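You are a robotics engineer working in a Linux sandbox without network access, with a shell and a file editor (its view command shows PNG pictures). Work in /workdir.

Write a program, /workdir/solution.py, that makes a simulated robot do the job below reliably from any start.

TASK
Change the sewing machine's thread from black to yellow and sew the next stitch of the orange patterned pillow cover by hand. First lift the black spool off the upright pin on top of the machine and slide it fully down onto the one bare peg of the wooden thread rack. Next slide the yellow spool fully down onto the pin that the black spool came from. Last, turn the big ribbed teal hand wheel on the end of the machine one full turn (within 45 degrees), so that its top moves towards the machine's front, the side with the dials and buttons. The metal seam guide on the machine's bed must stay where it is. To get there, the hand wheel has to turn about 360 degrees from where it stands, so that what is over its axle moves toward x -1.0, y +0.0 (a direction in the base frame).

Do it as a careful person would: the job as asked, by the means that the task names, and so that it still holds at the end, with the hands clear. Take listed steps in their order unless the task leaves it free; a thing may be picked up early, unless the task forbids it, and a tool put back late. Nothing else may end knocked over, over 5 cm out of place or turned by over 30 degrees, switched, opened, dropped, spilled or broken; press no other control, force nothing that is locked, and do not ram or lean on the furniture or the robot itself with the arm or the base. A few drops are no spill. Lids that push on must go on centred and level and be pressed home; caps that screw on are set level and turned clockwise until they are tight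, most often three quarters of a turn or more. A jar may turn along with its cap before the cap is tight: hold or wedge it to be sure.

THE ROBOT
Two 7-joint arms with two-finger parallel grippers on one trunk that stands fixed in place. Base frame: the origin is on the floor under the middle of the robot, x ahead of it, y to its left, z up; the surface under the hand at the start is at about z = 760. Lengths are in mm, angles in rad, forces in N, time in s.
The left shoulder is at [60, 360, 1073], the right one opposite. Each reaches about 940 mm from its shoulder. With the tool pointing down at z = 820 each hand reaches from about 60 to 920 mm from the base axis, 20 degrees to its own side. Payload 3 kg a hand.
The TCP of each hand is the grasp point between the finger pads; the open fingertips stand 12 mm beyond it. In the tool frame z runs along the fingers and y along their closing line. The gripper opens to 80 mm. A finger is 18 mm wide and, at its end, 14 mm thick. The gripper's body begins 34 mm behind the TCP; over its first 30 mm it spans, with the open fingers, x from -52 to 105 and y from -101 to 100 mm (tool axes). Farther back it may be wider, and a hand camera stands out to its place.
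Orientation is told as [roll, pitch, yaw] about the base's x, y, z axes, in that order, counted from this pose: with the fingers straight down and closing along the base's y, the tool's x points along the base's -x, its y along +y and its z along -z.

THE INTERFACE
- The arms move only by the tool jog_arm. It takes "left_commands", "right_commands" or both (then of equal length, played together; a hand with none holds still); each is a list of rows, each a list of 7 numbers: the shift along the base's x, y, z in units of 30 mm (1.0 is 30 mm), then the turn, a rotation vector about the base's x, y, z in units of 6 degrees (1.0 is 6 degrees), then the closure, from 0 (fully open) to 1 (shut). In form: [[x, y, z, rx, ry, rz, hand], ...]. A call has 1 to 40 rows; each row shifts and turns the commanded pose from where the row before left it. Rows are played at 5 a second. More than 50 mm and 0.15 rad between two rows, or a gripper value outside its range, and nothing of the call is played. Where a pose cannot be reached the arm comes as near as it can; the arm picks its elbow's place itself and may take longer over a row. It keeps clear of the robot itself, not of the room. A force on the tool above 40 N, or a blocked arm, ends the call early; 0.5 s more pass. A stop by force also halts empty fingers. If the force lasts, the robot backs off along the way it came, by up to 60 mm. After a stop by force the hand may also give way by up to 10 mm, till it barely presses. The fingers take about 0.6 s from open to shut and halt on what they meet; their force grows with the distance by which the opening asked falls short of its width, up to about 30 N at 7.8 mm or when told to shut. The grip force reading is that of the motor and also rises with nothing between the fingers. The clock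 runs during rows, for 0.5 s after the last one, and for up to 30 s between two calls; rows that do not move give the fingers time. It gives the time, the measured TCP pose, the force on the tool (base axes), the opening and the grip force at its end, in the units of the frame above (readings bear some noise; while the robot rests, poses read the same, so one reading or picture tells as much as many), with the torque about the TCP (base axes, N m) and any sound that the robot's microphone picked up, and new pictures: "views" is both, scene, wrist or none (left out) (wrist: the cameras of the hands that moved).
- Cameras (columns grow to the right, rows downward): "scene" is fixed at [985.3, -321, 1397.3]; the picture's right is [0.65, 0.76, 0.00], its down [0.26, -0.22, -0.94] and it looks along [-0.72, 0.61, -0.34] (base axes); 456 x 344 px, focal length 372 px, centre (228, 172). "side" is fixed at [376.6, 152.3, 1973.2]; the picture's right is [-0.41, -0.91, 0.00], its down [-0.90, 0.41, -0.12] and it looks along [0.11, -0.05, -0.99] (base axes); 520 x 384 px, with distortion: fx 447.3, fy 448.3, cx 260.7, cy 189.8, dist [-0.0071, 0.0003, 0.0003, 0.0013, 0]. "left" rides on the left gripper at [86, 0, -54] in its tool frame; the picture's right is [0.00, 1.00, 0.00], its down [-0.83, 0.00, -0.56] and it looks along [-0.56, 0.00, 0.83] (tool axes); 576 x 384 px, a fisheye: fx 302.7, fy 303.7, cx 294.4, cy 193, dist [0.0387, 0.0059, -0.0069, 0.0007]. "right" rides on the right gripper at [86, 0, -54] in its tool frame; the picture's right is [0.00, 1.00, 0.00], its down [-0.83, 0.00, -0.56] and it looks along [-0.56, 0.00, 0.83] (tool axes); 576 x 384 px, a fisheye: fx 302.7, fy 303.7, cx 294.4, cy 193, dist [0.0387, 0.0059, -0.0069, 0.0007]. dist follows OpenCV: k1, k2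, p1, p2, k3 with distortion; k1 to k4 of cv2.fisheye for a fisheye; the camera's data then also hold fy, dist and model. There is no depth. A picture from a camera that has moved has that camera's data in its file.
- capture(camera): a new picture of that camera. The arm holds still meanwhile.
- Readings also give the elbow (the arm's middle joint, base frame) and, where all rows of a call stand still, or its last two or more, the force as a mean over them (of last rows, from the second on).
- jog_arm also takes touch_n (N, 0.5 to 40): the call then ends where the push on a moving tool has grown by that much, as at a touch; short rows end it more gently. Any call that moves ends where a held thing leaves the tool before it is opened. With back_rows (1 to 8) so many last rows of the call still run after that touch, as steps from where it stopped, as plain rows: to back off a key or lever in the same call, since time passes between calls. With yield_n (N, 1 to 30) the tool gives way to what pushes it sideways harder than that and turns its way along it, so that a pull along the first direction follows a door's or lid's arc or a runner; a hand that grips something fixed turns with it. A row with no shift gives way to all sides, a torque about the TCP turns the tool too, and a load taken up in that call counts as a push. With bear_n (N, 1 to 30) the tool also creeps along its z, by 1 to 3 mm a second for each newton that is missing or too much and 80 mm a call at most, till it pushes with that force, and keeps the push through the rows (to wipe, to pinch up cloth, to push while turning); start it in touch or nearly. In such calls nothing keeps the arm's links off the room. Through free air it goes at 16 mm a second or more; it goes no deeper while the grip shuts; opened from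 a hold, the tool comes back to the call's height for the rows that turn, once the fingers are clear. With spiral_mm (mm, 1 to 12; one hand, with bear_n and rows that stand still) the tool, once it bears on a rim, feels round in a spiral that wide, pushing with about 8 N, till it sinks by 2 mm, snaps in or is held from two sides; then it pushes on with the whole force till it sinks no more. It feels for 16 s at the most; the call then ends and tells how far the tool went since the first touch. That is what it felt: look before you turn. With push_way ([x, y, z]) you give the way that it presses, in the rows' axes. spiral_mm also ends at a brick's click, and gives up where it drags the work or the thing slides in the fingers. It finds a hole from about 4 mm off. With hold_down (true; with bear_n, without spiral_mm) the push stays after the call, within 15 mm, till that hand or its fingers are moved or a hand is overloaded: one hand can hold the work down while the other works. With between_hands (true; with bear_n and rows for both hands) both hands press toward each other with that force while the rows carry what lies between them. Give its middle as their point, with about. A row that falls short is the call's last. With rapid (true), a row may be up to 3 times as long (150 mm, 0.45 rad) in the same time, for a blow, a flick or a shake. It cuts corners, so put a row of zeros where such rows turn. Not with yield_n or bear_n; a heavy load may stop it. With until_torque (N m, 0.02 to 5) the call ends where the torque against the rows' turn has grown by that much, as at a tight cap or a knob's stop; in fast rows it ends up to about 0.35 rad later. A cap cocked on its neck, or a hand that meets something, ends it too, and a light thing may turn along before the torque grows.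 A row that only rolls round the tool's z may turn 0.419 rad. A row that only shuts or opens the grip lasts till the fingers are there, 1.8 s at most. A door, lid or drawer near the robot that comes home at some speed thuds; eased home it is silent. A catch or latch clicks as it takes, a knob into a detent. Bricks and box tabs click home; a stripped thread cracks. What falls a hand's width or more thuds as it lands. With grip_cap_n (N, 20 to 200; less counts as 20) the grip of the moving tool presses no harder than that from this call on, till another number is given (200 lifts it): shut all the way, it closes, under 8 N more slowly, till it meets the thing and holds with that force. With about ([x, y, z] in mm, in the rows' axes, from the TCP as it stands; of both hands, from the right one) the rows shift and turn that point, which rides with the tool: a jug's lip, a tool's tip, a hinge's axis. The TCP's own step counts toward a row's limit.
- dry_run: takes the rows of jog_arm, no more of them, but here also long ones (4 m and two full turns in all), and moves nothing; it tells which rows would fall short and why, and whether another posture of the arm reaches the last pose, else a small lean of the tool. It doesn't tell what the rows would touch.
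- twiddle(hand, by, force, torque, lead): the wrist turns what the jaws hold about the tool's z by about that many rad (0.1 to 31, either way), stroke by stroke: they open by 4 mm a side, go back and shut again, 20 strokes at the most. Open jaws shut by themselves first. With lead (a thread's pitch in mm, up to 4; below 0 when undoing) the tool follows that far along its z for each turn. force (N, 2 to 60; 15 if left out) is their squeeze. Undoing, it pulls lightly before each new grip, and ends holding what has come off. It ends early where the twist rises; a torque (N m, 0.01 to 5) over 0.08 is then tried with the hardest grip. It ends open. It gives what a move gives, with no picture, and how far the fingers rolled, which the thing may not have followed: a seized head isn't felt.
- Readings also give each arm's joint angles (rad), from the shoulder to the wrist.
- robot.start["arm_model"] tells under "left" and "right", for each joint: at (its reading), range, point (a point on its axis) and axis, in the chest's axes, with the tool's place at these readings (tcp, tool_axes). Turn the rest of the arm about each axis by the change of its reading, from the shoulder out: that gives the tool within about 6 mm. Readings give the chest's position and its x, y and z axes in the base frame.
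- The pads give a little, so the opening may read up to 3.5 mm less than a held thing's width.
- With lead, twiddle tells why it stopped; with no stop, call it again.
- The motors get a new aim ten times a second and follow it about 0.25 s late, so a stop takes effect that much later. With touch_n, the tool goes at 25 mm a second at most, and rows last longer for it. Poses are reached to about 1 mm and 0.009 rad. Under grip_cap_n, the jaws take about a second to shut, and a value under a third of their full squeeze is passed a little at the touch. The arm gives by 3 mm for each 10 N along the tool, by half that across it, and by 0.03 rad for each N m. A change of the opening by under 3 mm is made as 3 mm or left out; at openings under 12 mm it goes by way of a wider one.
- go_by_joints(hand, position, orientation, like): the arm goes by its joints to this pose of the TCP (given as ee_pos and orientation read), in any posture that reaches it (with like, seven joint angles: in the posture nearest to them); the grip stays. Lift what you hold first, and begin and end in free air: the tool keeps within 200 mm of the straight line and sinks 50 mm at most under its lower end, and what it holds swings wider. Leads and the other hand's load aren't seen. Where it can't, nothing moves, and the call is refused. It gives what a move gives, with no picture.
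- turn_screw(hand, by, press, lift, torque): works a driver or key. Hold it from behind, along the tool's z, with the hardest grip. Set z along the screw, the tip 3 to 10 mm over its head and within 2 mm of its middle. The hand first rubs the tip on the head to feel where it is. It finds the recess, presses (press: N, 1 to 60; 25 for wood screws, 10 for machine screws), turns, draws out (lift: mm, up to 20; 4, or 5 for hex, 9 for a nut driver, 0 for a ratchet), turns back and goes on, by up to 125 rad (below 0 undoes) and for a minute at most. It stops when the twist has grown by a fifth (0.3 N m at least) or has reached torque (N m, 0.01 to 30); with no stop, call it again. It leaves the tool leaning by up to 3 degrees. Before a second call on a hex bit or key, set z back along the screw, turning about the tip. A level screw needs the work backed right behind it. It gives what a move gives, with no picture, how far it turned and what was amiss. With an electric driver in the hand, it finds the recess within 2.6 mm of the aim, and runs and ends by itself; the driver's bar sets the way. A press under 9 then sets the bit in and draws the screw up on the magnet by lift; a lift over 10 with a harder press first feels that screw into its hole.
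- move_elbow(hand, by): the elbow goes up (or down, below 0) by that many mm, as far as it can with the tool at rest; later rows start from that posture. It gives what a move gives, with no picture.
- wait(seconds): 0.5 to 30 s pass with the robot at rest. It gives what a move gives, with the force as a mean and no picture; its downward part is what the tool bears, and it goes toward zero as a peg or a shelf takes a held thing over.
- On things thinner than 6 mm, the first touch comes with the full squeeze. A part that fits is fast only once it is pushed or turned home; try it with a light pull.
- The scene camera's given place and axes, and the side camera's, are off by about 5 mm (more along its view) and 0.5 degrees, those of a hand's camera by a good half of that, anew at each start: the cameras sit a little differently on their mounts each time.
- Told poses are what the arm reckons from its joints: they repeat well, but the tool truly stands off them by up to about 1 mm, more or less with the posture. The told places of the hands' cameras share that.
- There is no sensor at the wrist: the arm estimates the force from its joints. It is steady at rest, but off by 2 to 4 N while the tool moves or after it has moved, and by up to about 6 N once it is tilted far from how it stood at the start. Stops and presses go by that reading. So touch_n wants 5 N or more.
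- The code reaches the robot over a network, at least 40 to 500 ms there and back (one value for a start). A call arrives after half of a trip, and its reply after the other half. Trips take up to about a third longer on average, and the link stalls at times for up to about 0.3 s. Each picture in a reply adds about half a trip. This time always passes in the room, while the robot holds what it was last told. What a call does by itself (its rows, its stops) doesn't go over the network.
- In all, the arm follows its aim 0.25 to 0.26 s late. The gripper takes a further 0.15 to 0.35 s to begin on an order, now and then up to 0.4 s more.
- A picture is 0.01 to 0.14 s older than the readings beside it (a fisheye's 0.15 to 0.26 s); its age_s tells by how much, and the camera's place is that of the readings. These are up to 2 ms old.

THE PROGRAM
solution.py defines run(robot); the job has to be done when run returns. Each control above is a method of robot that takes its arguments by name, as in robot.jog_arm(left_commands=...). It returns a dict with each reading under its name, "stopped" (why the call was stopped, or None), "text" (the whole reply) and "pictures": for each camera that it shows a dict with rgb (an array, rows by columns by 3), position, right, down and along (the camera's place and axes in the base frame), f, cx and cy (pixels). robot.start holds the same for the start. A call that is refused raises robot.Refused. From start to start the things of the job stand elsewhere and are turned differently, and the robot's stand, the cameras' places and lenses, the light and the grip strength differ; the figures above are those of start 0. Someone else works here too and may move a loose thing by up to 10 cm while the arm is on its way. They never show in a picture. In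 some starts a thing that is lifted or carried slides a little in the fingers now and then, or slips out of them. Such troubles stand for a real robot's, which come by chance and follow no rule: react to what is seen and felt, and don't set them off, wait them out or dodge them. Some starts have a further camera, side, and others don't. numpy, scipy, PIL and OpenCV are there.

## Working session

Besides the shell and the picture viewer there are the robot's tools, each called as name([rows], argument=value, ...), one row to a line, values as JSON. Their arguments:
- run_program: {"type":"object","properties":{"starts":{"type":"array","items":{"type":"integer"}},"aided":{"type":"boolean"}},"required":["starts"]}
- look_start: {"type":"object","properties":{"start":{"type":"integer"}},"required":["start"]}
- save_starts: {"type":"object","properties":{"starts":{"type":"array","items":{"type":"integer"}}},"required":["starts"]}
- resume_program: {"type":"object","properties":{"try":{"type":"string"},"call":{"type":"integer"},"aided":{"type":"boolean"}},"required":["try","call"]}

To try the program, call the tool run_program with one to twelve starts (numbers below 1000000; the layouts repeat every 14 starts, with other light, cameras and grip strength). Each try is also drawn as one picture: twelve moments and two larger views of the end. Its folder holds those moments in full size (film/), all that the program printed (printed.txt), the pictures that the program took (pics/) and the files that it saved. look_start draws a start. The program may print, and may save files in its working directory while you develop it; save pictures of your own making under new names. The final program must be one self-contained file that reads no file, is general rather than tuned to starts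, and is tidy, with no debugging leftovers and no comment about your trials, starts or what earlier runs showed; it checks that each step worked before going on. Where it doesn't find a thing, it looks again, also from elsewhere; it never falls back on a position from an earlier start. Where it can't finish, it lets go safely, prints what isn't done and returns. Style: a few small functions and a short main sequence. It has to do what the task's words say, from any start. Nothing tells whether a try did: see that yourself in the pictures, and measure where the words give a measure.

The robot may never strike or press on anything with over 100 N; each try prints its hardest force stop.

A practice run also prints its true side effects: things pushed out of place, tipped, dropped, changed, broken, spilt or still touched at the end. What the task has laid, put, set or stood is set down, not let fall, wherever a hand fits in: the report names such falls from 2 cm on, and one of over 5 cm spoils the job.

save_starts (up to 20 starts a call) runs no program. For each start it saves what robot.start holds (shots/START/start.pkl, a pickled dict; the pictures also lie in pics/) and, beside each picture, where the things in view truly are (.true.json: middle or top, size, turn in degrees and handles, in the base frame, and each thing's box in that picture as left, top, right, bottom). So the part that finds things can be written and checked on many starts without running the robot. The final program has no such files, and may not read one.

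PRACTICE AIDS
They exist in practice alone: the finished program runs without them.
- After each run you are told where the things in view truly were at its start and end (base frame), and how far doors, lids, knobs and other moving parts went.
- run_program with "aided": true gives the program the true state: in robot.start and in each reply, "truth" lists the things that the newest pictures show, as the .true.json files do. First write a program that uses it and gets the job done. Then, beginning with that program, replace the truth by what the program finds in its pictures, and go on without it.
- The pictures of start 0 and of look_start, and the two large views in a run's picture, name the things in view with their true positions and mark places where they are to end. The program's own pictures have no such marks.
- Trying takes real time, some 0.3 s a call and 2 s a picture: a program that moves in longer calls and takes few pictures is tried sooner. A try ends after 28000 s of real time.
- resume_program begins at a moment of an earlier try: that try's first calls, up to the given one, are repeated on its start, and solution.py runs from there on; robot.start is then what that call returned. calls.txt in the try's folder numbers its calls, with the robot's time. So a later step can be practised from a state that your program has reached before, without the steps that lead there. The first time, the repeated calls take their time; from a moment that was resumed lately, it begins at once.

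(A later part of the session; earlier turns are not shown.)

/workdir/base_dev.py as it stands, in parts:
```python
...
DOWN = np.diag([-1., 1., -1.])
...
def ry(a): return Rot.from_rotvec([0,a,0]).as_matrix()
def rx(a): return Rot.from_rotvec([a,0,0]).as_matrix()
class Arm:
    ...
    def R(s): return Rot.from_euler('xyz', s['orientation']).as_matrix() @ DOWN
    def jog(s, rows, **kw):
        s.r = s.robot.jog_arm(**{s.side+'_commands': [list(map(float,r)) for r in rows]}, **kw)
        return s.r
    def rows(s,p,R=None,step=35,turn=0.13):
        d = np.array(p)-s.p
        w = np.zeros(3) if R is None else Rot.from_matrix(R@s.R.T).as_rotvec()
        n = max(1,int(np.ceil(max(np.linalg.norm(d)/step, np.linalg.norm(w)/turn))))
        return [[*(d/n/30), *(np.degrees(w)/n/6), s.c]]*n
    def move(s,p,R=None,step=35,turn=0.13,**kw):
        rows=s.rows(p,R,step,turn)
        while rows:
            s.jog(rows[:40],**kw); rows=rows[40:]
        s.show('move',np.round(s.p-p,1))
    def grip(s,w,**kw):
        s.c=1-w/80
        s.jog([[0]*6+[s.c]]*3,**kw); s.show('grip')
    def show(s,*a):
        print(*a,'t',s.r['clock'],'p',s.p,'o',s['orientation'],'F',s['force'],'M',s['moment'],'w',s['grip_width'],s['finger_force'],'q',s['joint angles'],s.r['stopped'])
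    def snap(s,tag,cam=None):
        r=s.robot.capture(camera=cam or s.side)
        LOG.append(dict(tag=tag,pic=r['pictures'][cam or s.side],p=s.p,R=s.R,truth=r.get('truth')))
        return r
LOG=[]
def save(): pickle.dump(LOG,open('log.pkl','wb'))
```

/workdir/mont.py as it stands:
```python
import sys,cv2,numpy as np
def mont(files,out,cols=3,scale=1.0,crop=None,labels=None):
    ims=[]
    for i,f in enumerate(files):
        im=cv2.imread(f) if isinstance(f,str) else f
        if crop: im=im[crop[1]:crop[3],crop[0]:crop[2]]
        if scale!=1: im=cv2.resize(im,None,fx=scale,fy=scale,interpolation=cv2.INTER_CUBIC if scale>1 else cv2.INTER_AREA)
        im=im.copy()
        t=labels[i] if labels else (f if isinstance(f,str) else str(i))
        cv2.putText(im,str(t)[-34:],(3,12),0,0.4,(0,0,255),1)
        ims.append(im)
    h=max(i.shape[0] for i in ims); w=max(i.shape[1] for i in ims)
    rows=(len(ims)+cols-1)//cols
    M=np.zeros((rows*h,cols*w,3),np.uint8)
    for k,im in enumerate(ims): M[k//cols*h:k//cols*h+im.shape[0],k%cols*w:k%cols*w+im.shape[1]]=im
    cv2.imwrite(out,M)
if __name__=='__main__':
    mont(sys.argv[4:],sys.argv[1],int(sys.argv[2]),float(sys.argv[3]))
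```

View /workdir/view/a.png

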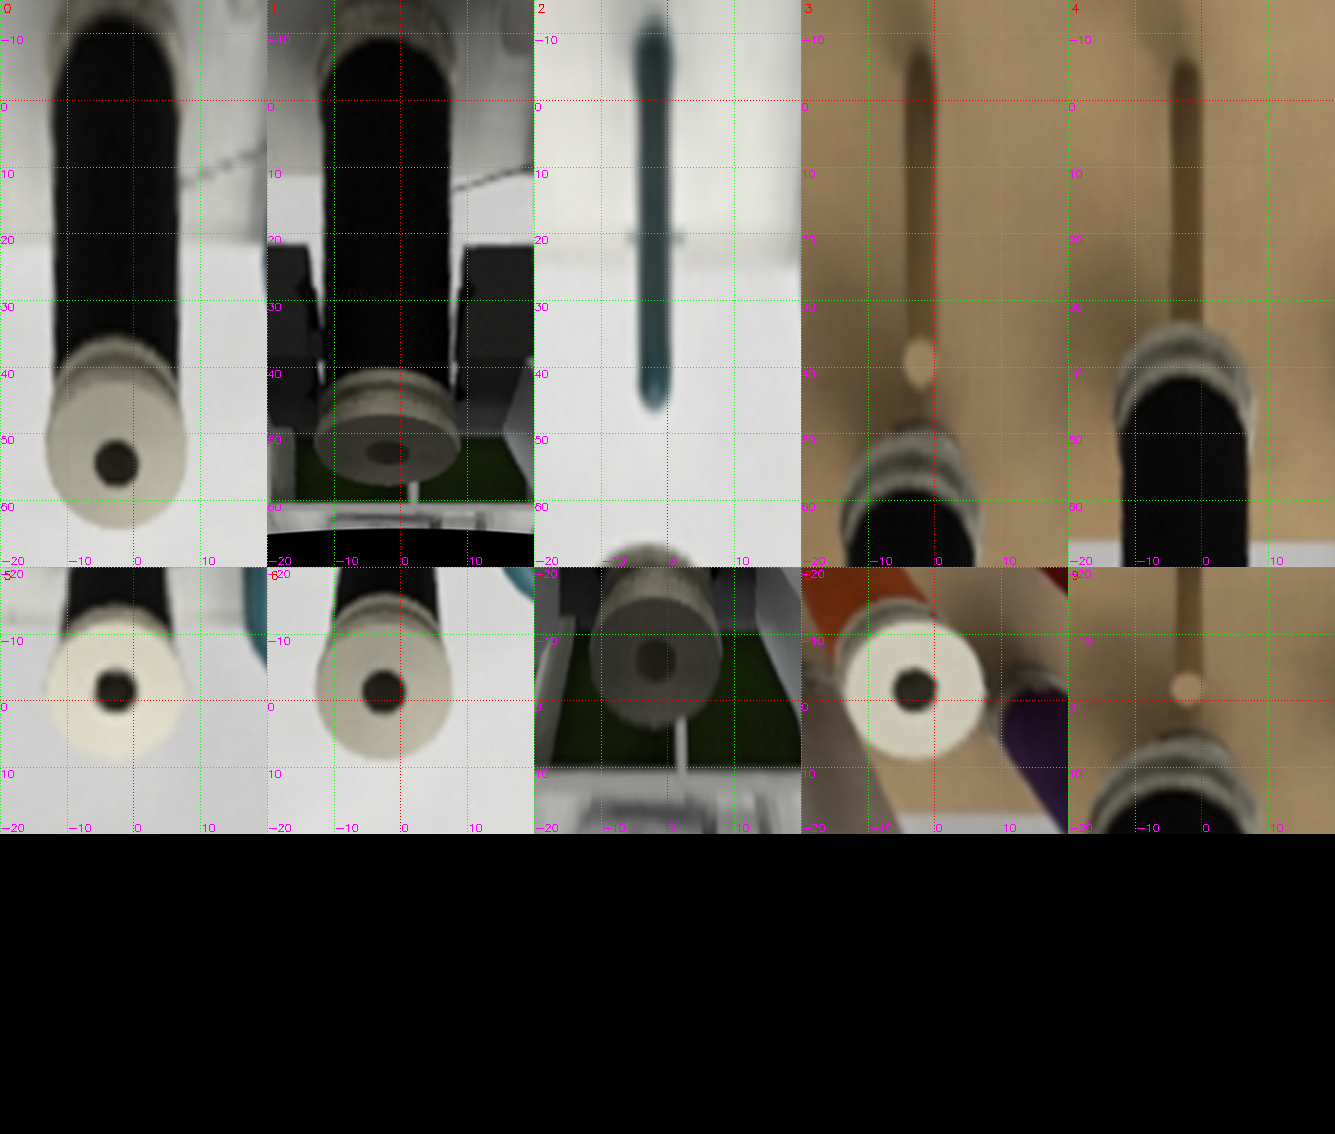

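```bash
cd /workdir; python3 - <<'E'
from camlib import *
for l in pickle.load(open('runs/002_start0/log.pkl','rb'))[:-1]:
    p=l['pic']; print(l['tag'],np.round((p['position']-l['p'])@l['R'],2),np.round(p['along']@l['R'],4),np.round(p['right']@l['R'],4))
E
sed -i "s/print(\*a,'t',s.r\['clock'\].*/print(*a,'t',s.r['clock'],'p',s.p,'F',s['force'],'M',s['moment'],'w',s['grip_width'],(s.r['stopped'] or '')[:90])/" base_dev.py
cat base_dev.py > solution.py; cat >> solution.py <<'E'
def extra(r):
    return [l for l in r['text'].split('\n') if not l.startswith(('left_','right_','chest','clock'))]
def insert(L,top,base,tag):
    L.move([top[0],top[1],top[2]+42+15],DOWN); L.snap(tag+'_above')
    L.move([top[0],top[1],top[2]+42+3],DOWN,step=5)
    L.jog([[0]*6+[L.c]]*2,bear_n=8,spiral_mm=4); L.show('spiral'); print(extra(L.r)); L.snap(tag+'_sp')
    print('bottom above seat',L.p[2]-42-base)
    L.grip(40); L.move(L.p+[0,0,80],DOWN,step=20); L.snap(tag+'_done')
def run(robot):
    T=robot.start['truth']
    pin=np.array([t['top'] for t in T if t['name']=='spool pin'][0])
    peg=np.array([t['top'] for t in T if 'peg' in t['name']][0])
    yel=np.array([t['centre'] for t in T if t['name']=='thread spool' and t['centre'][2]<900][0])
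    wh=np.array([t['centre'] for t in T if t['name']=='hand wheel'][0])
    L=Arm(robot,'left'); Rr=Arm(robot,'right')
    try:
        Rr.move([400,-350,1250],DOWN)
        L.move(pin+[0,0,90],DOWN)
        L.grip(45)
        L.move(pin+[0,0,42],DOWN,step=15)
        L.grip(0)
        L.move(pin+[0,0,125],DOWN,step=10)
        L.move([peg[0],peg[1],1180],DOWN)
        insert(L,peg+[2,0,42],peg[2],'peg')
        L.move([yel[0],yel[1],920],DOWN); L.snap('yel')
        L.move([yel[0],yel[1],802],DOWN,step=15); L.grip(0); L.snap('yelheld')
        L.move([yel[0],yel[1],1180],DOWN)
        L.move(pin+[0,0,125],DOWN)
        insert(L,pin+[0,2,48],pin[2],'pin')
        L.move([400,450,1300],DOWN)
        W=rx(np.pi/2)@DOWN
        for roll in (0,90,180,-90):
            Rw=ry(np.radians(roll))@W
            print(roll, robot.dry_run(right_commands=[[*((wh+[0,-100,0]-Rr.p)/30),*(np.degrees(Rot.from_matrix(Rw@Rr.R.T).as_rotvec())/6),0],[0,100/30,0,0,0,0,0]])['text'][-400:])
        Rr.move(wh+[0,-200,100],W); print(Rr['joint angles'],extra(Rr.r)); Rr.snap('w200')
        Rr.move(wh+[0,-100,0],W); print(Rr['joint angles'],extra(Rr.r)); Rr.snap('w100')
        Rr.move(wh+[0,-50,0],W); print(Rr['joint angles'],extra(Rr.r)); Rr.snap('w50'); Rr.snap('scene','scene')
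    finally:
        save()
E
```

```text
pin160 [ 85.1   -0.45 -54.1 ] [-5.608e-01 -2.000e-04  8.280e-01] [-1.2e-03  1.0e+00 -6.0e-04]
pin90 [ 84.6   0.  -54.3] [-5.617e-01 -3.000e-04  8.273e-01] [-1.5e-03  1.0e+00 -6.0e-04]
pin42open [ 8.56e+01 -5.00e-02 -5.43e+01] [-0.5607 -0.001   0.828 ] [-1.3e-03  1.0e+00  3.0e-04]
pin42shut [ 8.57e+01 -5.00e-02 -5.41e+01] [-0.561  -0.0011  0.8278] [-1.4e-03  1.0e+00  3.0e-04]
lift30 [ 8.581e+01 -5.000e-02 -5.423e+01] [-5.610e-01  3.000e-04  8.279e-01] [-6.e-04  1.e+00 -8.e-04]
lift83 [ 8.55e+01  5.00e-02 -5.41e+01] [-5.610e-01 -7.000e-04  8.277e-01] [-1.5e-03  1.0e+00 -1.0e-04]
rackhigh [ 8.539e+01  5.000e-02 -5.437e+01] [-0.5597 -0.0017  0.8286] [-0.0015  1.      0.0011]
rack200 [ 85.54  -0.26 -54.36] [-5.611e-01 -8.000e-04  8.277e-01] [-7.e-04  1.e+00  5.e-04]
rack110 [ 85.81   0.21 -54.33] [-0.5615 -0.0016  0.8276] [-0.001   1.      0.0012]
racktouch [ 85.31   0.11 -54.43] [-0.5614 -0.0016  0.8276] [-0.0014  1.      0.001 ]
```

run_program(starts=[0], aided=true)

```text
start 0: the program ran to its end; ended at 85 s after 42 calls; force stops 0; side effects: none; picture: runs/003_start0/film.png
truly, at the start (base frame, mm): thread spool middle [622.0, 322.0, 1082.0], turned -90.0 degrees; middle front peg of the thread rack top [306.0, 50.0, 773.0], turned -90.0 degrees; thread spool middle [438.0, 177.0, 788.0], turned -58.0 degrees; spool pin top [622.0, 322.0, 1054.0], turned -90.0 degrees; hand wheel middle [608.0, 190.0, 1006.0], turned to 0.0 degrees (shut 0.0, open 360.0); magnetic seam guide middle [608.0, 476.0, 846.0], turned -90.0 degrees; carrying handle middle [635.0, 415.0, 1060.0], turned to -0.0 degrees (shut 0.0, open 90.0); winder spindle middle [592.0, 254.0, 1062.0], turned to -0.0 degrees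 (shut 0.0, open 360.0); take-up lever middle [559.0, 511.0, 1018.0], slid to -0.0 (shut -38.0, open 2.0); stitch pattern dial middle [551.0, 260.0, 1008.0], turned to -60.0 degrees (shut -60.0, open 60.0); speed slider middle [554.0, 402.0, 982.0], slid to 0.0 (shut 0.0, open 48.0); reverse button middle [558.0, 446.0, 981.0], slid to -0.0 (shut 0.0, open 4.0); thread tension dial middle [551.0, 545.0, 1008.0], turned to 0.0 degrees (shut -80.0, open 80.0); sew button middle [558.0, 476.0, 981.0], slid to -0.0 (shut 0.0, open 4.0)
truly, at the end (base frame, mm): thread spool middle [308.0, 50.0, 802.0], turned -112.0 degrees; middle front peg of the thread rack top [309.0, 50.0, 773.0], turned -89.0 degrees; thread spool middle [1146.0, 588.0, 770.0], turned -43.0 degrees; spool pin top [622.0, 322.0, 1054.0], turned -90.0 degrees; hand wheel middle [608.0, 190.0, 1006.0], turned to 0.3 degrees (shut 0.0, open 360.0); magnetic seam guide middle [608.0, 476.0, 846.0], turned -90.0 degrees; winder spindle middle [592.0, 254.0, 1062.0], turned to -0.0 degrees (shut 0.0, open 360.0); stitch pattern dial middle [551.0, 260.0, 1008.0], turned to -60.0 degrees (shut -60.0, open 60.0); power switch middle [591.0, 200.0, 865.0], turned to 12.0 degrees (shut -12.0, open 12.0); stitch length dial middle [552.0, 260.0, 916.0], turned to -30.0 degrees (shut -90.0, open 90.0); empty bobbin middle [605.0, 72.0, 769.0], turned -90.0 degrees; bobbin middle [635.0, 72.0, 769.0], turned 30.0 degrees; bobbin middle [605.0, 42.0, 769.0], turned -50.0 degrees; empty bobbin middle [635.0, 42.0, 769.0], turned 70.0 degrees; bobbin tray middle [620.0, 30.0, 766.0], turned -90.0 degrees; sewing machine middle [583.0, 389.0, 931.0], turned -90.0 degrees
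truly, parts that move: hand wheel turns from 0 (shut) to 360 (open) degrees: 0 at the start, 0 to 0.3 on the way, 0.3 at the end; carrying handle turns from 0 (shut) to 90 (open) degrees: -0 at the start, -0 to -0 on the way, -0 at the end; winder spindle turns from 0 (shut) to 360 (open) degrees: -0 at the start, -0 to -0 on the way, -0 at the end; take-up lever slides from -38 (shut) to 2 (open) mm: -0 at the start, -0 to -0 on the way, -0 at the end; stitch pattern dial turns from -60 (shut) to 60 (open) degrees: -60 at the start, -60 to -60 on the way, -60 at the end; speed slider slides from 0 (shut) to 48 (open) mm: 0 at the start, 0 to 0 on the way, 0 at the end; reverse button slides from 0 (shut) to 4 (open) mm: -0 at the start, -0 to -0 on the way, -0 at the end; thread tension dial turns from -80 (shut) to 80 (open) degrees: 0 at the start, 0 to 0 on the way, 0 at the end
0.9] t 18.9 p [308.   50.1 859.1] F [-0.7  0.5 -0.6] M [ 0.04 -0.06 -0.06] w 20.0 
spiral t 37.8 p [307.4  50.4 836.2] F [ 0.3 -2.1  9.2] M [-0.01  0.14  0.04] w 19.0 
["left joints allow a turn about the tool's z of: [5.411, -1.047]", 'the left tool went since the first touch: [-0.4, 0.3, -0.7]']
bottom above seat 21.200000000000045
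grip t 40.0 p [307.3  50.4 836.2] F [ 0.8  0.8 -2.5] M [-0.16  0.18 -0.02] w 40.0 
move [-0.9  1.7 -2.1] t 41.4 p [306.4  52.1 914.1] F [-1.1 -0.3 -1.6] M [ 0.07  0.09 -0.03] w 40.0 
move [ 0.1 -0.5 -0.8] t 43.4 p [438.1 176.5 919.2] F [ 0.2  0.5 -3. ] M [-0.18  0.14 -0.1 ] w 40.0 
move [-0.4  0.1 -0.8] t 45.8 p [437.6 177.1 801.2] F [-1.1 -0.3 -0.2] M [ 0.07 -0.05  0.11] w 40.0 
grip t 47.6 p [437.7 177.2 801.3] F [-0.8 -0.8  0.2] M [ 0.11 -0.04  0.11] w 20.5 
move [-0.6  0.6  0.9] t 50.8 p [ 437.4  177.6 1180.9] F [-0.8 -0.1 -2.6] M [0.11 0.01 0.01] w 20.5 
move [ 0.9 -0.4 -0.5] t 52.8 p [ 622.9  321.6 1178.5] F [-0.9  1.1 -0.2] M [-0.03 -0.08 -0.11] w 20.5 
move [-0.8 -0.1  0.2] t 53.6 p [ 621.2  323.9 1159.2] F [ 1.9  0.3 -1.6] M [0.1  0.14 0.11] w 20.5 
move [ 0.7 -0.1 -0.9] t 55.0 p [ 622.7  323.9 1146.1] F [-0.2  0.  -1.1] M [-0.05 -0.04  0.09] w 20.5 
spiral t 72.2 p [ 621.7  323.7 1143. ] F [ 3.6 -4.7  9.5] M [-0.22  0.21 -0.01] w 19.8 
["left joints allow a turn about the tool's z of: [3.665, -1.92]", 'the left tool went since the first touch: [-0.7, -0.2, -1.2]']
bottom above seat 47.0
grip t 74.4 p [ 621.7  323.8 1143. ] F [ 2.3  0.3 -1.1] M [-0.11  0.2  -0.02] w 39.8 
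move [-0.7  2.4 -4.5] t 75.8 p [ 621.   326.2 1218.5] F [0.8 1.4 0.1] M [-0.48 -0.05 -0.08] w 39.8 
move [ 0.3  0.6 -0.7] t 78.2 p [ 400.3  450.6 1299.3] F [-0.1  0.7 -2. ] M [-0.17 -0.11  0.03] w 39.8 
0 every row is in reach
90 every row is in reach
180 every row is in reach
-90 every row is in reach
move [-0.7 -0.1 -0.4] t 82.0 p [ 607.3  -10.1 1105.6] F [ 4.7 -0.8 -1.7] M [0.42 0.13 0.58] w 80.1 
[ 0.794  0.298 -0.555  2.039  1.854  1.48  -0.719] ["right joints allow a turn about the tool's z of: [2.793, -2.967]"]
move [-0.4  0.2  0.8] t 83.8 p [ 607.6   90.2 1006.8] F [ 2.6 -1.3 -2.5] M [0.38 0.11 0.52] w 80.1 
[ 0.813  0.564 -0.41   1.895  2.061  1.422 -0.834] ["right joints allow a turn about the tool's z of: [2.967, -3.316]"]
move [-0.3 -0.6  0.1] t 85.0 p [ 607.7  139.4 1006.1] F [ 3.8 -0.4 -3.8] M [0.87 0.21 0.58] w 80.1 
[ 0.869  0.623 -0.394  1.792  2.114  1.351 -0.81 ] ["right joints allow a turn about the tool's z of: [2.967, -3.316]"]
```

```bash
cd /workdir; cat > showlog.py <<'E'
import sys,pickle
from mont import mont
run=sys.argv[1]; tags=sys.argv[4:]
L=pickle.load(open(f'runs/{run}/log.pkl','rb'))
L=[l for i,l in enumerate(L) if not tags or l['tag'] in tags or str(i) in tags]
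mont([l['pic']['rgb'][...,::-1] for l in L],'view/a.png',int(sys.argv[2]),float(sys.argv[3]),labels=[l['tag'] for l in L])
E
head -9 runs/003_start0/printed.txt; python3 showlog.py 003_start0 3 0.9
```

```text
move [0.7 0.4 0. ] t 2.6 p [ 400.7 -349.6 1250. ] F [ 1.   1.  -1.8] M [0.01 0.05 0.05] w 80.1 
move [-0.3 -0.7  0.1] t 4.8 p [ 621.7  321.3 1144.1] F [-0.7 -0.2 -0.7] M [-0.02  0.05 -0.02] w 80.1 
grip t 6.6 p [ 622.1  321.8 1143.7] F [-0.1 -0.5 -1.1] M [0.02 0.1  0.19] w 45.0 
move [-0.7 -0.2  0.7] t 8.1 p [ 621.3  321.8 1096.7] F [-1.   1.3  0.6] M [-0.2  -0.29 -0.05] w 45.0 
grip t 9.7 p [ 621.8  321.8 1096.3] F [ 1.1 -0.2 -1. ] M [-0.02 -0.08  0.  ] w 21.3 
move [-0.2  0.2 -0.2] t 12.1 p [ 621.8  322.2 1178.8] F [ 1.1 -0.3 -0.6] M [-0.04 -0.02  0.18] w 20.3 
move [ 0.2 -1.1 -0.3] t 15.1 p [ 306.2   48.9 1179.7] F [-0.2  1.5 -2.5] M [-0.21  0.01  0.  ] w 20.0 
move [0.  0.6 0.8] t 17.5 p [308.   50.6 872.8] F [-0.2  1.7  0.8] M [-0.35  0.13  0.1 ] w 20.0 
move [ 0.   0.1 -0.9] t 18.9 p [308.   50.1 859.1] F [-0.7  0.5 -0.6] M [ 0.04 -0.06 -0.06] w 20.0 
```

View /workdir/view/a.png

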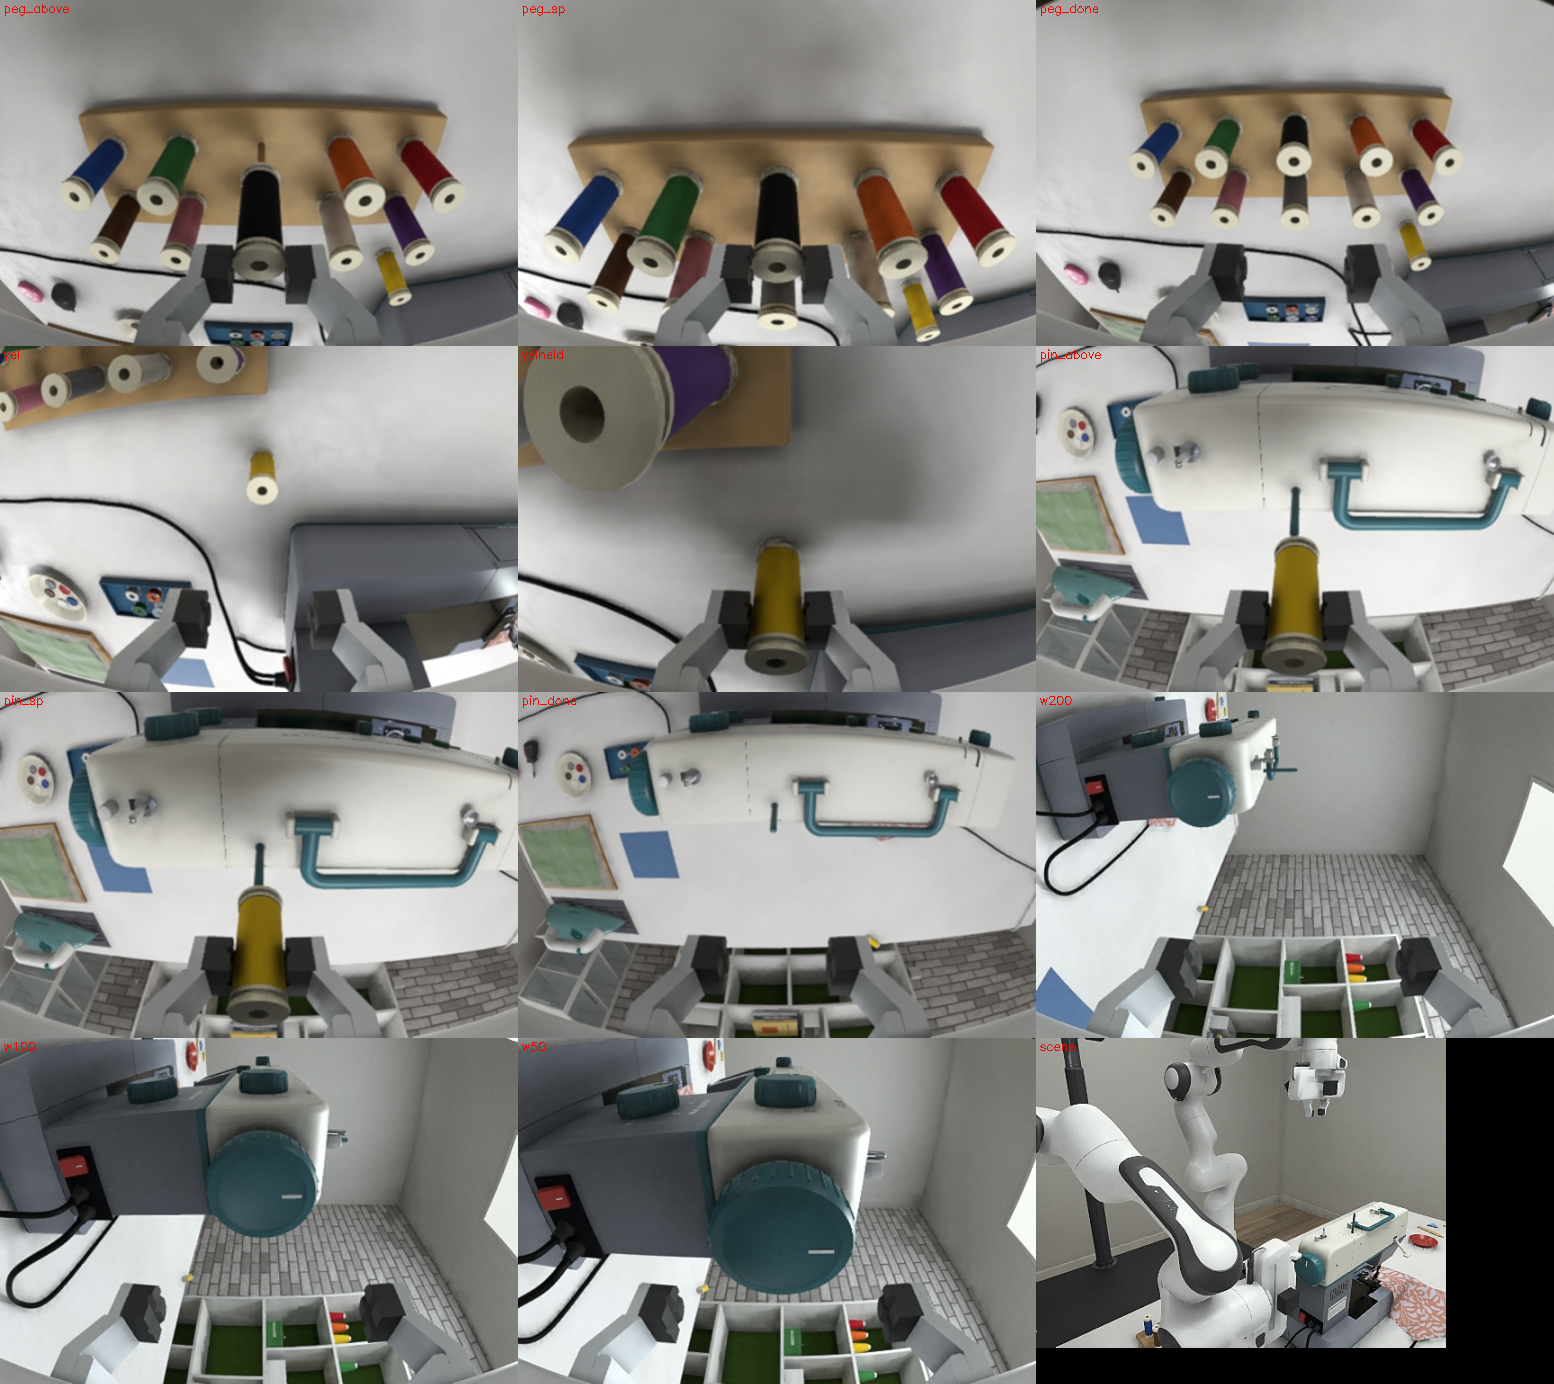

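```bash
cd /workdir; python3 - <<'E'
s=open('base_dev.py').read()
s=s.replace("r=s.robot.capture(camera=cam or s.side)\n","r=s.r=s.robot.capture(camera=cam or s.side)\n")
open('base_dev.py','w').write(s)
E
cat base_dev.py > solution.py; cat >> solution.py <<'E'
def run(robot):
    T=robot.start['truth']
    pin=np.array([t['top'] for t in T if t['name']=='spool pin'][0])
    L=Arm(robot,'left')
    def rep(tag,g): print(tag,L.r['clock'],np.round(L.p-g,1),L['orientation'],L['force'],L['moment'],L['grip_width'])
    try:
        for g in (pin+[0,0,130],pin+[-30,20,130],pin+[0,0,90]):
            L.jog(L.rows(g,DOWN)); rep('moved',g)
            for i in range(3):
                L.r=robot.wait(seconds=0.5); rep('wait',g)
            for i in range(2):
                L.snap('x'); p=LOG[-1]['pic']; print('   cam',np.round(p['position']-L.p,2),p['along'],p['right'],p['age_s']); rep('snap',g)
            for i in range(3):
                L.jog(L.rows(g,DOWN)); rep('corr',g)
        for i in range(8):
            L.jog([[0.3/30,0,0,0,0,0,0]]); rep('step x .3',g)
        for i in range(8):
            L.jog([[0,0,-3/30,0,0,0,0]]); rep('step z -3',g)
    finally:
        save()
E
```

```text
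(no output)
```

run_program(starts=[0], aided=true)

```text
start 0: the program crashed; ended at 6 s after 5 calls; force stops 0; side effects: none; picture: runs/004_start0/film.png
truly, at the start (base frame, mm): thread spool middle [622.0, 322.0, 1082.0], turned -90.0 degrees; middle front peg of the thread rack top [306.0, 50.0, 773.0], turned -90.0 degrees; thread spool middle [438.0, 177.0, 788.0], turned -58.0 degrees; spool pin top [622.0, 322.0, 1054.0], turned -90.0 degrees; hand wheel middle [608.0, 190.0, 1006.0], turned to 0.0 degrees (shut 0.0, open 360.0); magnetic seam guide middle [608.0, 476.0, 846.0], turned -90.0 degrees; carrying handle middle [635.0, 415.0, 1060.0], turned to -0.0 degrees (shut 0.0, open 90.0); winder spindle middle [592.0, 254.0, 1062.0], turned to -0.0 degrees (shut 0.0, open 360.0); take-up lever middle [559.0, 511.0, 1018.0], slid to -0.0 (shut -38.0, open 2.0); stitch pattern dial middle [551.0, 260.0, 1008.0], turned to -60.0 degrees (shut -60.0, open 60.0); speed slider middle [554.0, 402.0, 982.0], slid to 0.0 (shut 0.0, open 48.0); reverse button middle [558.0, 446.0, 981.0], slid to -0.0 (shut 0.0, open 4.0); thread tension dial middle [551.0, 545.0, 1008.0], turned to 0.0 degrees (shut -80.0, open 80.0); sew button middle [558.0, 476.0, 981.0], slid to -0.0 (shut 0.0, open 4.0)
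truly, at the end (base frame, mm): thread spool middle [622.0, 322.0, 1082.0], turned -90.0 degrees; middle front peg of the thread rack top [306.0, 50.0, 773.0], turned -90.0 degrees; thread spool middle [438.0, 177.0, 788.0], turned -58.0 degrees; spool pin top [622.0, 322.0, 1054.0], turned -90.0 degrees; hand wheel middle [608.0, 190.0, 1006.0], turned to 0.0 degrees (shut 0.0, open 360.0); magnetic seam guide middle [608.0, 476.0, 846.0], turned -90.0 degrees; winder spindle middle [592.0, 254.0, 1062.0], turned to -0.0 degrees (shut 0.0, open 360.0); carrying handle middle [635.0, 415.0, 1060.0], turned to -0.0 degrees (shut 0.0, open 90.0); stitch pattern dial middle [551.0, 260.0, 1008.0], turned to -60.0 degrees (shut -60.0, open 60.0); speed slider middle [554.0, 402.0, 982.0], slid to 0.0 (shut 0.0, open 48.0); reverse button middle [558.0, 446.0, 981.0], slid to -0.0 (shut 0.0, open 4.0); take-up lever middle [559.0, 511.0, 1018.0], slid to -0.0 (shut -38.0, open 2.0); sew button middle [558.0, 476.0, 981.0], slid to -0.0 (shut 0.0, open 4.0); stitch length dial middle [552.0, 260.0, 916.0], turned to -30.0 degrees (shut -90.0, open 90.0); thread tension dial middle [551.0, 545.0, 1008.0], turned to 0.0 degrees (shut -80.0, open 80.0); presser foot lever middle [669.0, 510.0, 957.0], turned to -0.0 degrees (shut 0.0, open 70.0)
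truly, parts that move: hand wheel turns from 0 (shut) to 360 (open) degrees: 0 at the start, 0 to 0 on the way, 0 at the end; carrying handle turns from 0 (shut) to 90 (open) degrees: -0 at the start, -0 to -0 on the way, -0 at the end; winder spindle turns from 0 (shut) to 360 (open) degrees: -0 at the start, -0 to -0 on the way, -0 at the end; take-up lever slides from -38 (shut) to 2 (open) mm: -0 at the start, -0 to -0 on the way, -0 at the end; stitch pattern dial turns from -60 (shut) to 60 (open) degrees: -60 at the start, -60 to -60 on the way, -60 at the end; speed slider slides from 0 (shut) to 48 (open) mm: 0 at the start, 0 to 0 on the way, 0 at the end; reverse button slides from 0 (shut) to 4 (open) mm: -0 at the start, -0 to -0 on the way, -0 at the end; thread tension dial turns from -80 (shut) to 80 (open) degrees: 0 at the start, 0 to 0 on the way, 0 at the end
moved 2.0 [ 0.3 -0.4  0.3] [0.001 0.002 0.   ] [-1.2  0.  -0.8] [-0.17 -0.15  0.07] 80.1
wait 3.1 [ 0.3 -0.2 -0.5] [0. 0. 0.] [ 0.1  1.9 -0.8] [-0.35  0.08  0.08] 80.1
wait 4.2 [ 0.3 -0.2 -0.5] [0. 0. 0.] [ 0.1  1.9 -0.9] [-0.35  0.08  0.1 ] 80.1
wait 5.3 [ 0.3 -0.2 -0.5] [0. 0. 0.] [ 0.1  2.  -0.8] [-0.35  0.07  0.08] 80.1
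Traceback (most recent call last):
  File "solution.py", line 50, in run
    L.snap('x'); p=LOG[-1]['pic']; print('   cam',np.round(p['position']-L.p,2),p['along'],p['right'],p['age_s']); rep('snap',g)
    ~~~~~~^^^^^
  File "solution.py", line 35, in snap
    LOG.append(dict(tag=tag,pic=r['pictures'][cam or s.side],p=s.p,R=s.R,truth=r.get('truth')))
                                                               ^^^
  File "solution.py", line 12, in p
    def p(s): return s['ee_pos']
                     ~^^^^^^^^^^
  File "solution.py", line 10, in __getitem__
    def __getitem__(s,k): return np.array(s.r[s.side+'_'+k])
                                          ~~~^^^^^^^^^^^^^^
KeyError: 'left_ee_pos'
```

```bash
cd /workdir; cat runs/004_start0/printed.txt | head -32
```

```text
moved 2.0 [ 0.3 -0.4  0.3] [0.001 0.002 0.   ] [-1.2  0.  -0.8] [-0.17 -0.15  0.07] 80.1
wait 3.1 [ 0.3 -0.2 -0.5] [0. 0. 0.] [ 0.1  1.9 -0.8] [-0.35  0.08  0.08] 80.1
wait 4.2 [ 0.3 -0.2 -0.5] [0. 0. 0.] [ 0.1  1.9 -0.9] [-0.35  0.08  0.1 ] 80.1
wait 5.3 [ 0.3 -0.2 -0.5] [0. 0. 0.] [ 0.1  2.  -0.8] [-0.35  0.07  0.08] 80.1
Traceback (most recent call last):
  File "solution.py", line 50, in run
    L.snap('x'); p=LOG[-1]['pic']; print('   cam',np.round(p['position']-L.p,2),p['along'],p['right'],p['age_s']); rep('snap',g)
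    ~~~~~~^^^^^
  File "solution.py", line 35, in snap
    LOG.append(dict(tag=tag,pic=r['pictures'][cam or s.side],p=s.p,R=s.R,truth=r.get('truth')))
                                                               ^^^
  File "solution.py", line 12, in p
    def p(s): return s['ee_pos']
                     ~^^^^^^^^^^
  File "solution.py", line 10, in __getitem__
    def __getitem__(s,k): return np.array(s.r[s.side+'_'+k])
                                          ~~~^^^^^^^^^^^^^^
KeyError: 'left_ee_pos'
```

```bash
cd /workdir; python3 - <<'E'
s=open('base_dev.py').read()
s=s.replace("r=s.r=s.robot.capture(camera=cam or s.side)\n","r=s.robot.capture(camera=cam) if cam else s.jog([[0]*6+[s.c]]*2,views='wrist')\n")
open('base_dev.py','w').write(s)
E
cat base_dev.py > solution.py; cat >> solution.py <<'E'
def run(robot):
    T=robot.start['truth']
    pin=np.array([t['top'] for t in T if t['name']=='spool pin'][0])
    L=Arm(robot,'left')
    def rep(tag,g): print(tag,L.r['clock'],np.round(L.p-g,1),L['orientation'],L['force'])
    Z=[[0]*7]
    try:
        for g in (pin+[0,0,130],pin+[-30,20,130],pin+[0,0,120]):
            L.jog(L.rows(g,DOWN)+Z*2); rep('moved',g)
            for i in range(2):
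                L.snap('x'); p=LOG[-1]['pic']; print('   cam',np.round(p['position']-L.p,2),p['along'],p['right'],end=' '); rep('snap',g)
            for i in range(3):
                L.jog(L.rows(g,DOWN)+Z*2); rep('corr',g)
        for i in range(8):
            L.jog([[0.3/30,0,0,0,0,0,0]]+Z*2); rep('step x .3',g)
        for i in range(8):
            L.jog([[0,0,-3/30,0,0,0,0]]); rep('step z -3',g)
    finally:
        save()
E
```

```text
(no output)
```

run_program(starts=[0], aided=true)

```text
start 0: the program ran to its end; ended at 39 s after 34 calls; force stops 0; side effects: none; picture: runs/005_start0/film.png
truly, at the start (base frame, mm): thread spool middle [622.0, 322.0, 1082.0], turned -90.0 degrees; middle front peg of the thread rack top [306.0, 50.0, 773.0], turned -90.0 degrees; thread spool middle [438.0, 177.0, 788.0], turned -58.0 degrees; spool pin top [622.0, 322.0, 1054.0], turned -90.0 degrees; hand wheel middle [608.0, 190.0, 1006.0], turned to 0.0 degrees (shut 0.0, open 360.0); magnetic seam guide middle [608.0, 476.0, 846.0], turned -90.0 degrees; carrying handle middle [635.0, 415.0, 1060.0], turned to -0.0 degrees (shut 0.0, open 90.0); winder spindle middle [592.0, 254.0, 1062.0], turned to -0.0 degrees (shut 0.0, open 360.0); take-up lever middle [559.0, 511.0, 1018.0], slid to -0.0 (shut -38.0, open 2.0); stitch pattern dial middle [551.0, 260.0, 1008.0], turned to -60.0 degrees (shut -60.0, open 60.0); speed slider middle [554.0, 402.0, 982.0], slid to 0.0 (shut 0.0, open 48.0); reverse button middle [558.0, 446.0, 981.0], slid to -0.0 (shut 0.0, open 4.0); thread tension dial middle [551.0, 545.0, 1008.0], turned to 0.0 degrees (shut -80.0, open 80.0); sew button middle [558.0, 476.0, 981.0], slid to -0.0 (shut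 0.0, open 4.0)
truly, at the end (base frame, mm): thread spool middle [622.0, 322.0, 1082.0], turned -90.0 degrees; middle front peg of the thread rack top [306.0, 50.0, 773.0], turned -90.0 degrees; thread spool middle [438.0, 177.0, 788.0], turned -58.0 degrees; spool pin top [622.0, 322.0, 1054.0], turned -90.0 degrees; hand wheel middle [608.0, 190.0, 1006.0], turned to 0.0 degrees (shut 0.0, open 360.0); magnetic seam guide middle [608.0, 476.0, 846.0], turned -90.0 degrees; winder spindle middle [592.0, 254.0, 1062.0], turned to -0.0 degrees (shut 0.0, open 360.0); carrying handle middle [635.0, 415.0, 1060.0], turned to -0.0 degrees (shut 0.0, open 90.0); stitch pattern dial middle [551.0, 260.0, 1008.0], turned to -60.0 degrees (shut -60.0, open 60.0); speed slider middle [554.0, 402.0, 982.0], slid to 0.0 (shut 0.0, open 48.0); reverse button middle [558.0, 446.0, 981.0], slid to -0.0 (shut 0.0, open 4.0); sew button middle [558.0, 476.0, 981.0], slid to -0.0 (shut 0.0, open 4.0); take-up lever middle [559.0, 511.0, 1018.0], slid to -0.0 (shut -38.0, open 2.0); stitch length dial middle [552.0, 260.0, 916.0], turned to -30.0 degrees (shut -90.0, open 90.0); sewing machine middle [583.0, 389.0, 931.0], turned -90.0 degrees; presser foot lever middle [669.0, 510.0, 957.0], turned to -0.0 degrees (shut 0.0, open 70.0)
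truly, parts that move: hand wheel turns from 0 (shut) to 360 (open) degrees: 0 at the start, 0 to 0 on the way, 0 at the end; carrying handle turns from 0 (shut) to 90 (open) degrees: -0 at the start, -0 to -0 on the way, -0 at the end; winder spindle turns from 0 (shut) to 360 (open) degrees: -0 at the start, -0 to -0 on the way, -0 at the end; take-up lever slides from -38 (shut) to 2 (open) mm: -0 at the start, -0 to -0 on the way, -0 at the end; stitch pattern dial turns from -60 (shut) to 60 (open) degrees: -60 at the start, -60 to -60 on the way, -60 at the end; speed slider slides from 0 (shut) to 48 (open) mm: 0 at the start, 0 to 0 on the way, 0 at the end; reverse button slides from 0 (shut) to 4 (open) mm: -0 at the start, -0 to -0 on the way, -0 at the end; thread tension dial turns from -80 (shut) to 80 (open) degrees: 0 at the start, 0 to 0 on the way, 0 at the end
moved 2.4 [ 0.4 -0.5  0. ] [0.001 0.    0.   ] [-0.2  1.1 -0.7]
   cam [-85.5   0.   54.3] [ 5.617e-01 -1.000e-04 -8.273e-01] [1.3e-03 1.0e+00 8.0e-04] snap 3.4 [ 0.4 -0.4 -0.3] [0. 0. 0.] [ 0.1  2.  -0.8]
   cam [-85.5   0.   54.3] [ 5.617e-01 -1.000e-04 -8.273e-01] [1.2e-03 1.0e+00 8.0e-04] snap 4.5 [ 0.4 -0.4 -0.3] [0. 0. 0.] [ 0.1  2.  -0.9]
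corr 5.8 [-0.4  0.4 -0.4] [0. 0. 0.] [-0.7  2.  -0.6]
corr 7.0 [ 0.4 -0.2  0.6] [0. 0. 0.] [-1.2  0.1 -0.5]
corr 8.2 [-0.3 -0.3  0.1] [0. 0. 0.] [ 0.4 -0.5 -1.3]
moved 9.6 [-0.3  0.5 -0.2] [0. 0. 0.] [ 1.9 -0.5 -0.9]
   cam [-85.5   0.1  54.2] [ 5.615e-01 -1.000e-04 -8.275e-01] [1.1e-03 1.0e+00 5.0e-04] snap 10.6 [-0.3  0.3 -0.2] [0. 0. 0.] [ 2.  -0.6 -0.8]
   cam [-85.5   0.1  54.3] [ 5.615e-01 -2.000e-04 -8.274e-01] [1.2e-03 1.0e+00 5.0e-04] snap 11.7 [-0.3  0.3 -0.2] [0. 0. 0.] [ 1.9 -0.6 -0.8]
corr 13.0 [-0.3  0.3 -0.2] [0. 0. 0.] [ 1.9 -0.6 -0.8]
corr 14.2 [ 0.8 -0.4 -0.4] [0. 0. 0.] [ 2.   0.3 -1.3]
corr 15.4 [-0.1  0.3  0.6] [0. 0. 0.] [ 1.4  0.1 -2.3]
moved 16.9 [ 0.  -0.1  0. ] [0.001 0.    0.   ] [ 0.2  2.5 -0.8]
   cam [-85.6   0.   54.1] [ 0.5613  0.     -0.8276] [1.3e-03 1.0e+00 9.0e-04] snap 17.9 [ 0.   0.  -0.2] [0. 0. 0.] [ 0.1  2.6 -0.9]
   cam [-85.6   0.   54.2] [ 0.5614  0.     -0.8276] [1.3e-03 1.0e+00 9.0e-04] snap 18.9 [ 0.   0.  -0.2] [0. 0. 0.] [ 0.2  2.7 -0.7]
corr 20.2 [ 0.   0.  -0.2] [0. 0. 0.] [ 0.   2.6 -0.7]
corr 21.4 [0.1 0.  0.3] [0. 0. 0.] [-0.7  1.7 -1.2]
corr 22.6 [0.1 0.  0.3] [0. 0. 0.] [-0.7  1.6 -1.2]
step x .3 23.9 [0.1 0.  0.4] [0. 0. 0.] [-0.7  1.7 -1.2]
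step x .3 25.1 [0.1 0.  0.4] [0. 0. 0.] [-0.7  1.7 -1.2]
step x .3 26.3 [ 0.7 -0.7  0.2] [0. 0. 0.] [ 0.6  2.9 -0.7]
step x .3 27.5 [1.3 0.2 0.3] [0. 0. 0.] [ 1.6  2.2 -2. ]
step x .3 28.7 [1.3 0.2 0.3] [0. 0. 0.] [ 1.7  2.1 -2. ]
step x .3 29.9 [1.3 0.2 0.3] [0. 0. 0.] [ 1.6  2.2 -2. ]
step x .3 31.2 [1.3 0.2 0.3] [0. 0. 0.] [ 1.6  2.2 -2. ]
step x .3 32.4 [ 2.3 -0.7  0.3] [0. 0. 0.] [-0.2  0.9 -0.4]
step z -3 33.2 [ 2.2 -0.6 -3.3] [0. 0. 0.] [0.7 0.7 0.3]
step z -3 34.0 [ 2.  -0.8 -5.4] [0. 0. 0.] [-2.1  0.5 -1.1]
step z -3 34.8 [ 2.2 -0.5 -9.2] [0. 0. 0.] [-0.4  1.  -1.6]
step z -3 35.6 [  2.2  -0.6 -12. ] [0. 0. 0.] [ 1.   3.3 -1.6]
step z -3 36.5 [  2.   -0.7 -14.8] [0. 0. 0.] [ 0.6  1.9 -1.2]
step z -3 37.3 [  2.   -0.6 -17.5] [0. 0. 0.] [ 0.6  2.9 -0.1]
step z -3 38.1 [  2.2  -0.4 -20.6] [0. 0. 0.] [1.1 1.  0.4]
step z -3 38.9 [  1.9  -0.7 -24.2] [0. 0. 0.] [0.  0.1 1.2]
```

```bash
cd /workdir; cat runs/005_start0/printed.txt | head -12
```

```text
moved 2.4 [ 0.4 -0.5  0. ] [0.001 0.    0.   ] [-0.2  1.1 -0.7]
   cam [-85.5   0.   54.3] [ 5.617e-01 -1.000e-04 -8.273e-01] [1.3e-03 1.0e+00 8.0e-04] snap 3.4 [ 0.4 -0.4 -0.3] [0. 0. 0.] [ 0.1  2.  -0.8]
   cam [-85.5   0.   54.3] [ 5.617e-01 -1.000e-04 -8.273e-01] [1.2e-03 1.0e+00 8.0e-04] snap 4.5 [ 0.4 -0.4 -0.3] [0. 0. 0.] [ 0.1  2.  -0.9]
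corr 5.8 [-0.4  0.4 -0.4] [0. 0. 0.] [-0.7  2.  -0.6]
corr 7.0 [ 0.4 -0.2  0.6] [0. 0. 0.] [-1.2  0.1 -0.5]
corr 8.2 [-0.3 -0.3  0.1] [0. 0. 0.] [ 0.4 -0.5 -1.3]
moved 9.6 [-0.3  0.5 -0.2] [0. 0. 0.] [ 1.9 -0.5 -0.9]
   cam [-85.5   0.1  54.2] [ 5.615e-01 -1.000e-04 -8.275e-01] [1.1e-03 1.0e+00 5.0e-04] snap 10.6 [-0.3  0.3 -0.2] [0. 0. 0.] [ 2.  -0.6 -0.8]
   cam [-85.5   0.1  54.3] [ 5.615e-01 -2.000e-04 -8.274e-01] [1.2e-03 1.0e+00 5.0e-04] snap 11.7 [-0.3  0.3 -0.2] [0. 0. 0.] [ 1.9 -0.6 -0.8]
corr 13.0 [-0.3  0.3 -0.2] [0. 0. 0.] [ 1.9 -0.6 -0.8]
corr 14.2 [ 0.8 -0.4 -0.4] [0. 0. 0.] [ 2.   0.3 -1.3]
corr 15.4 [-0.1  0.3  0.6] [0. 0. 0.] [ 1.4  0.1 -2.3]
```

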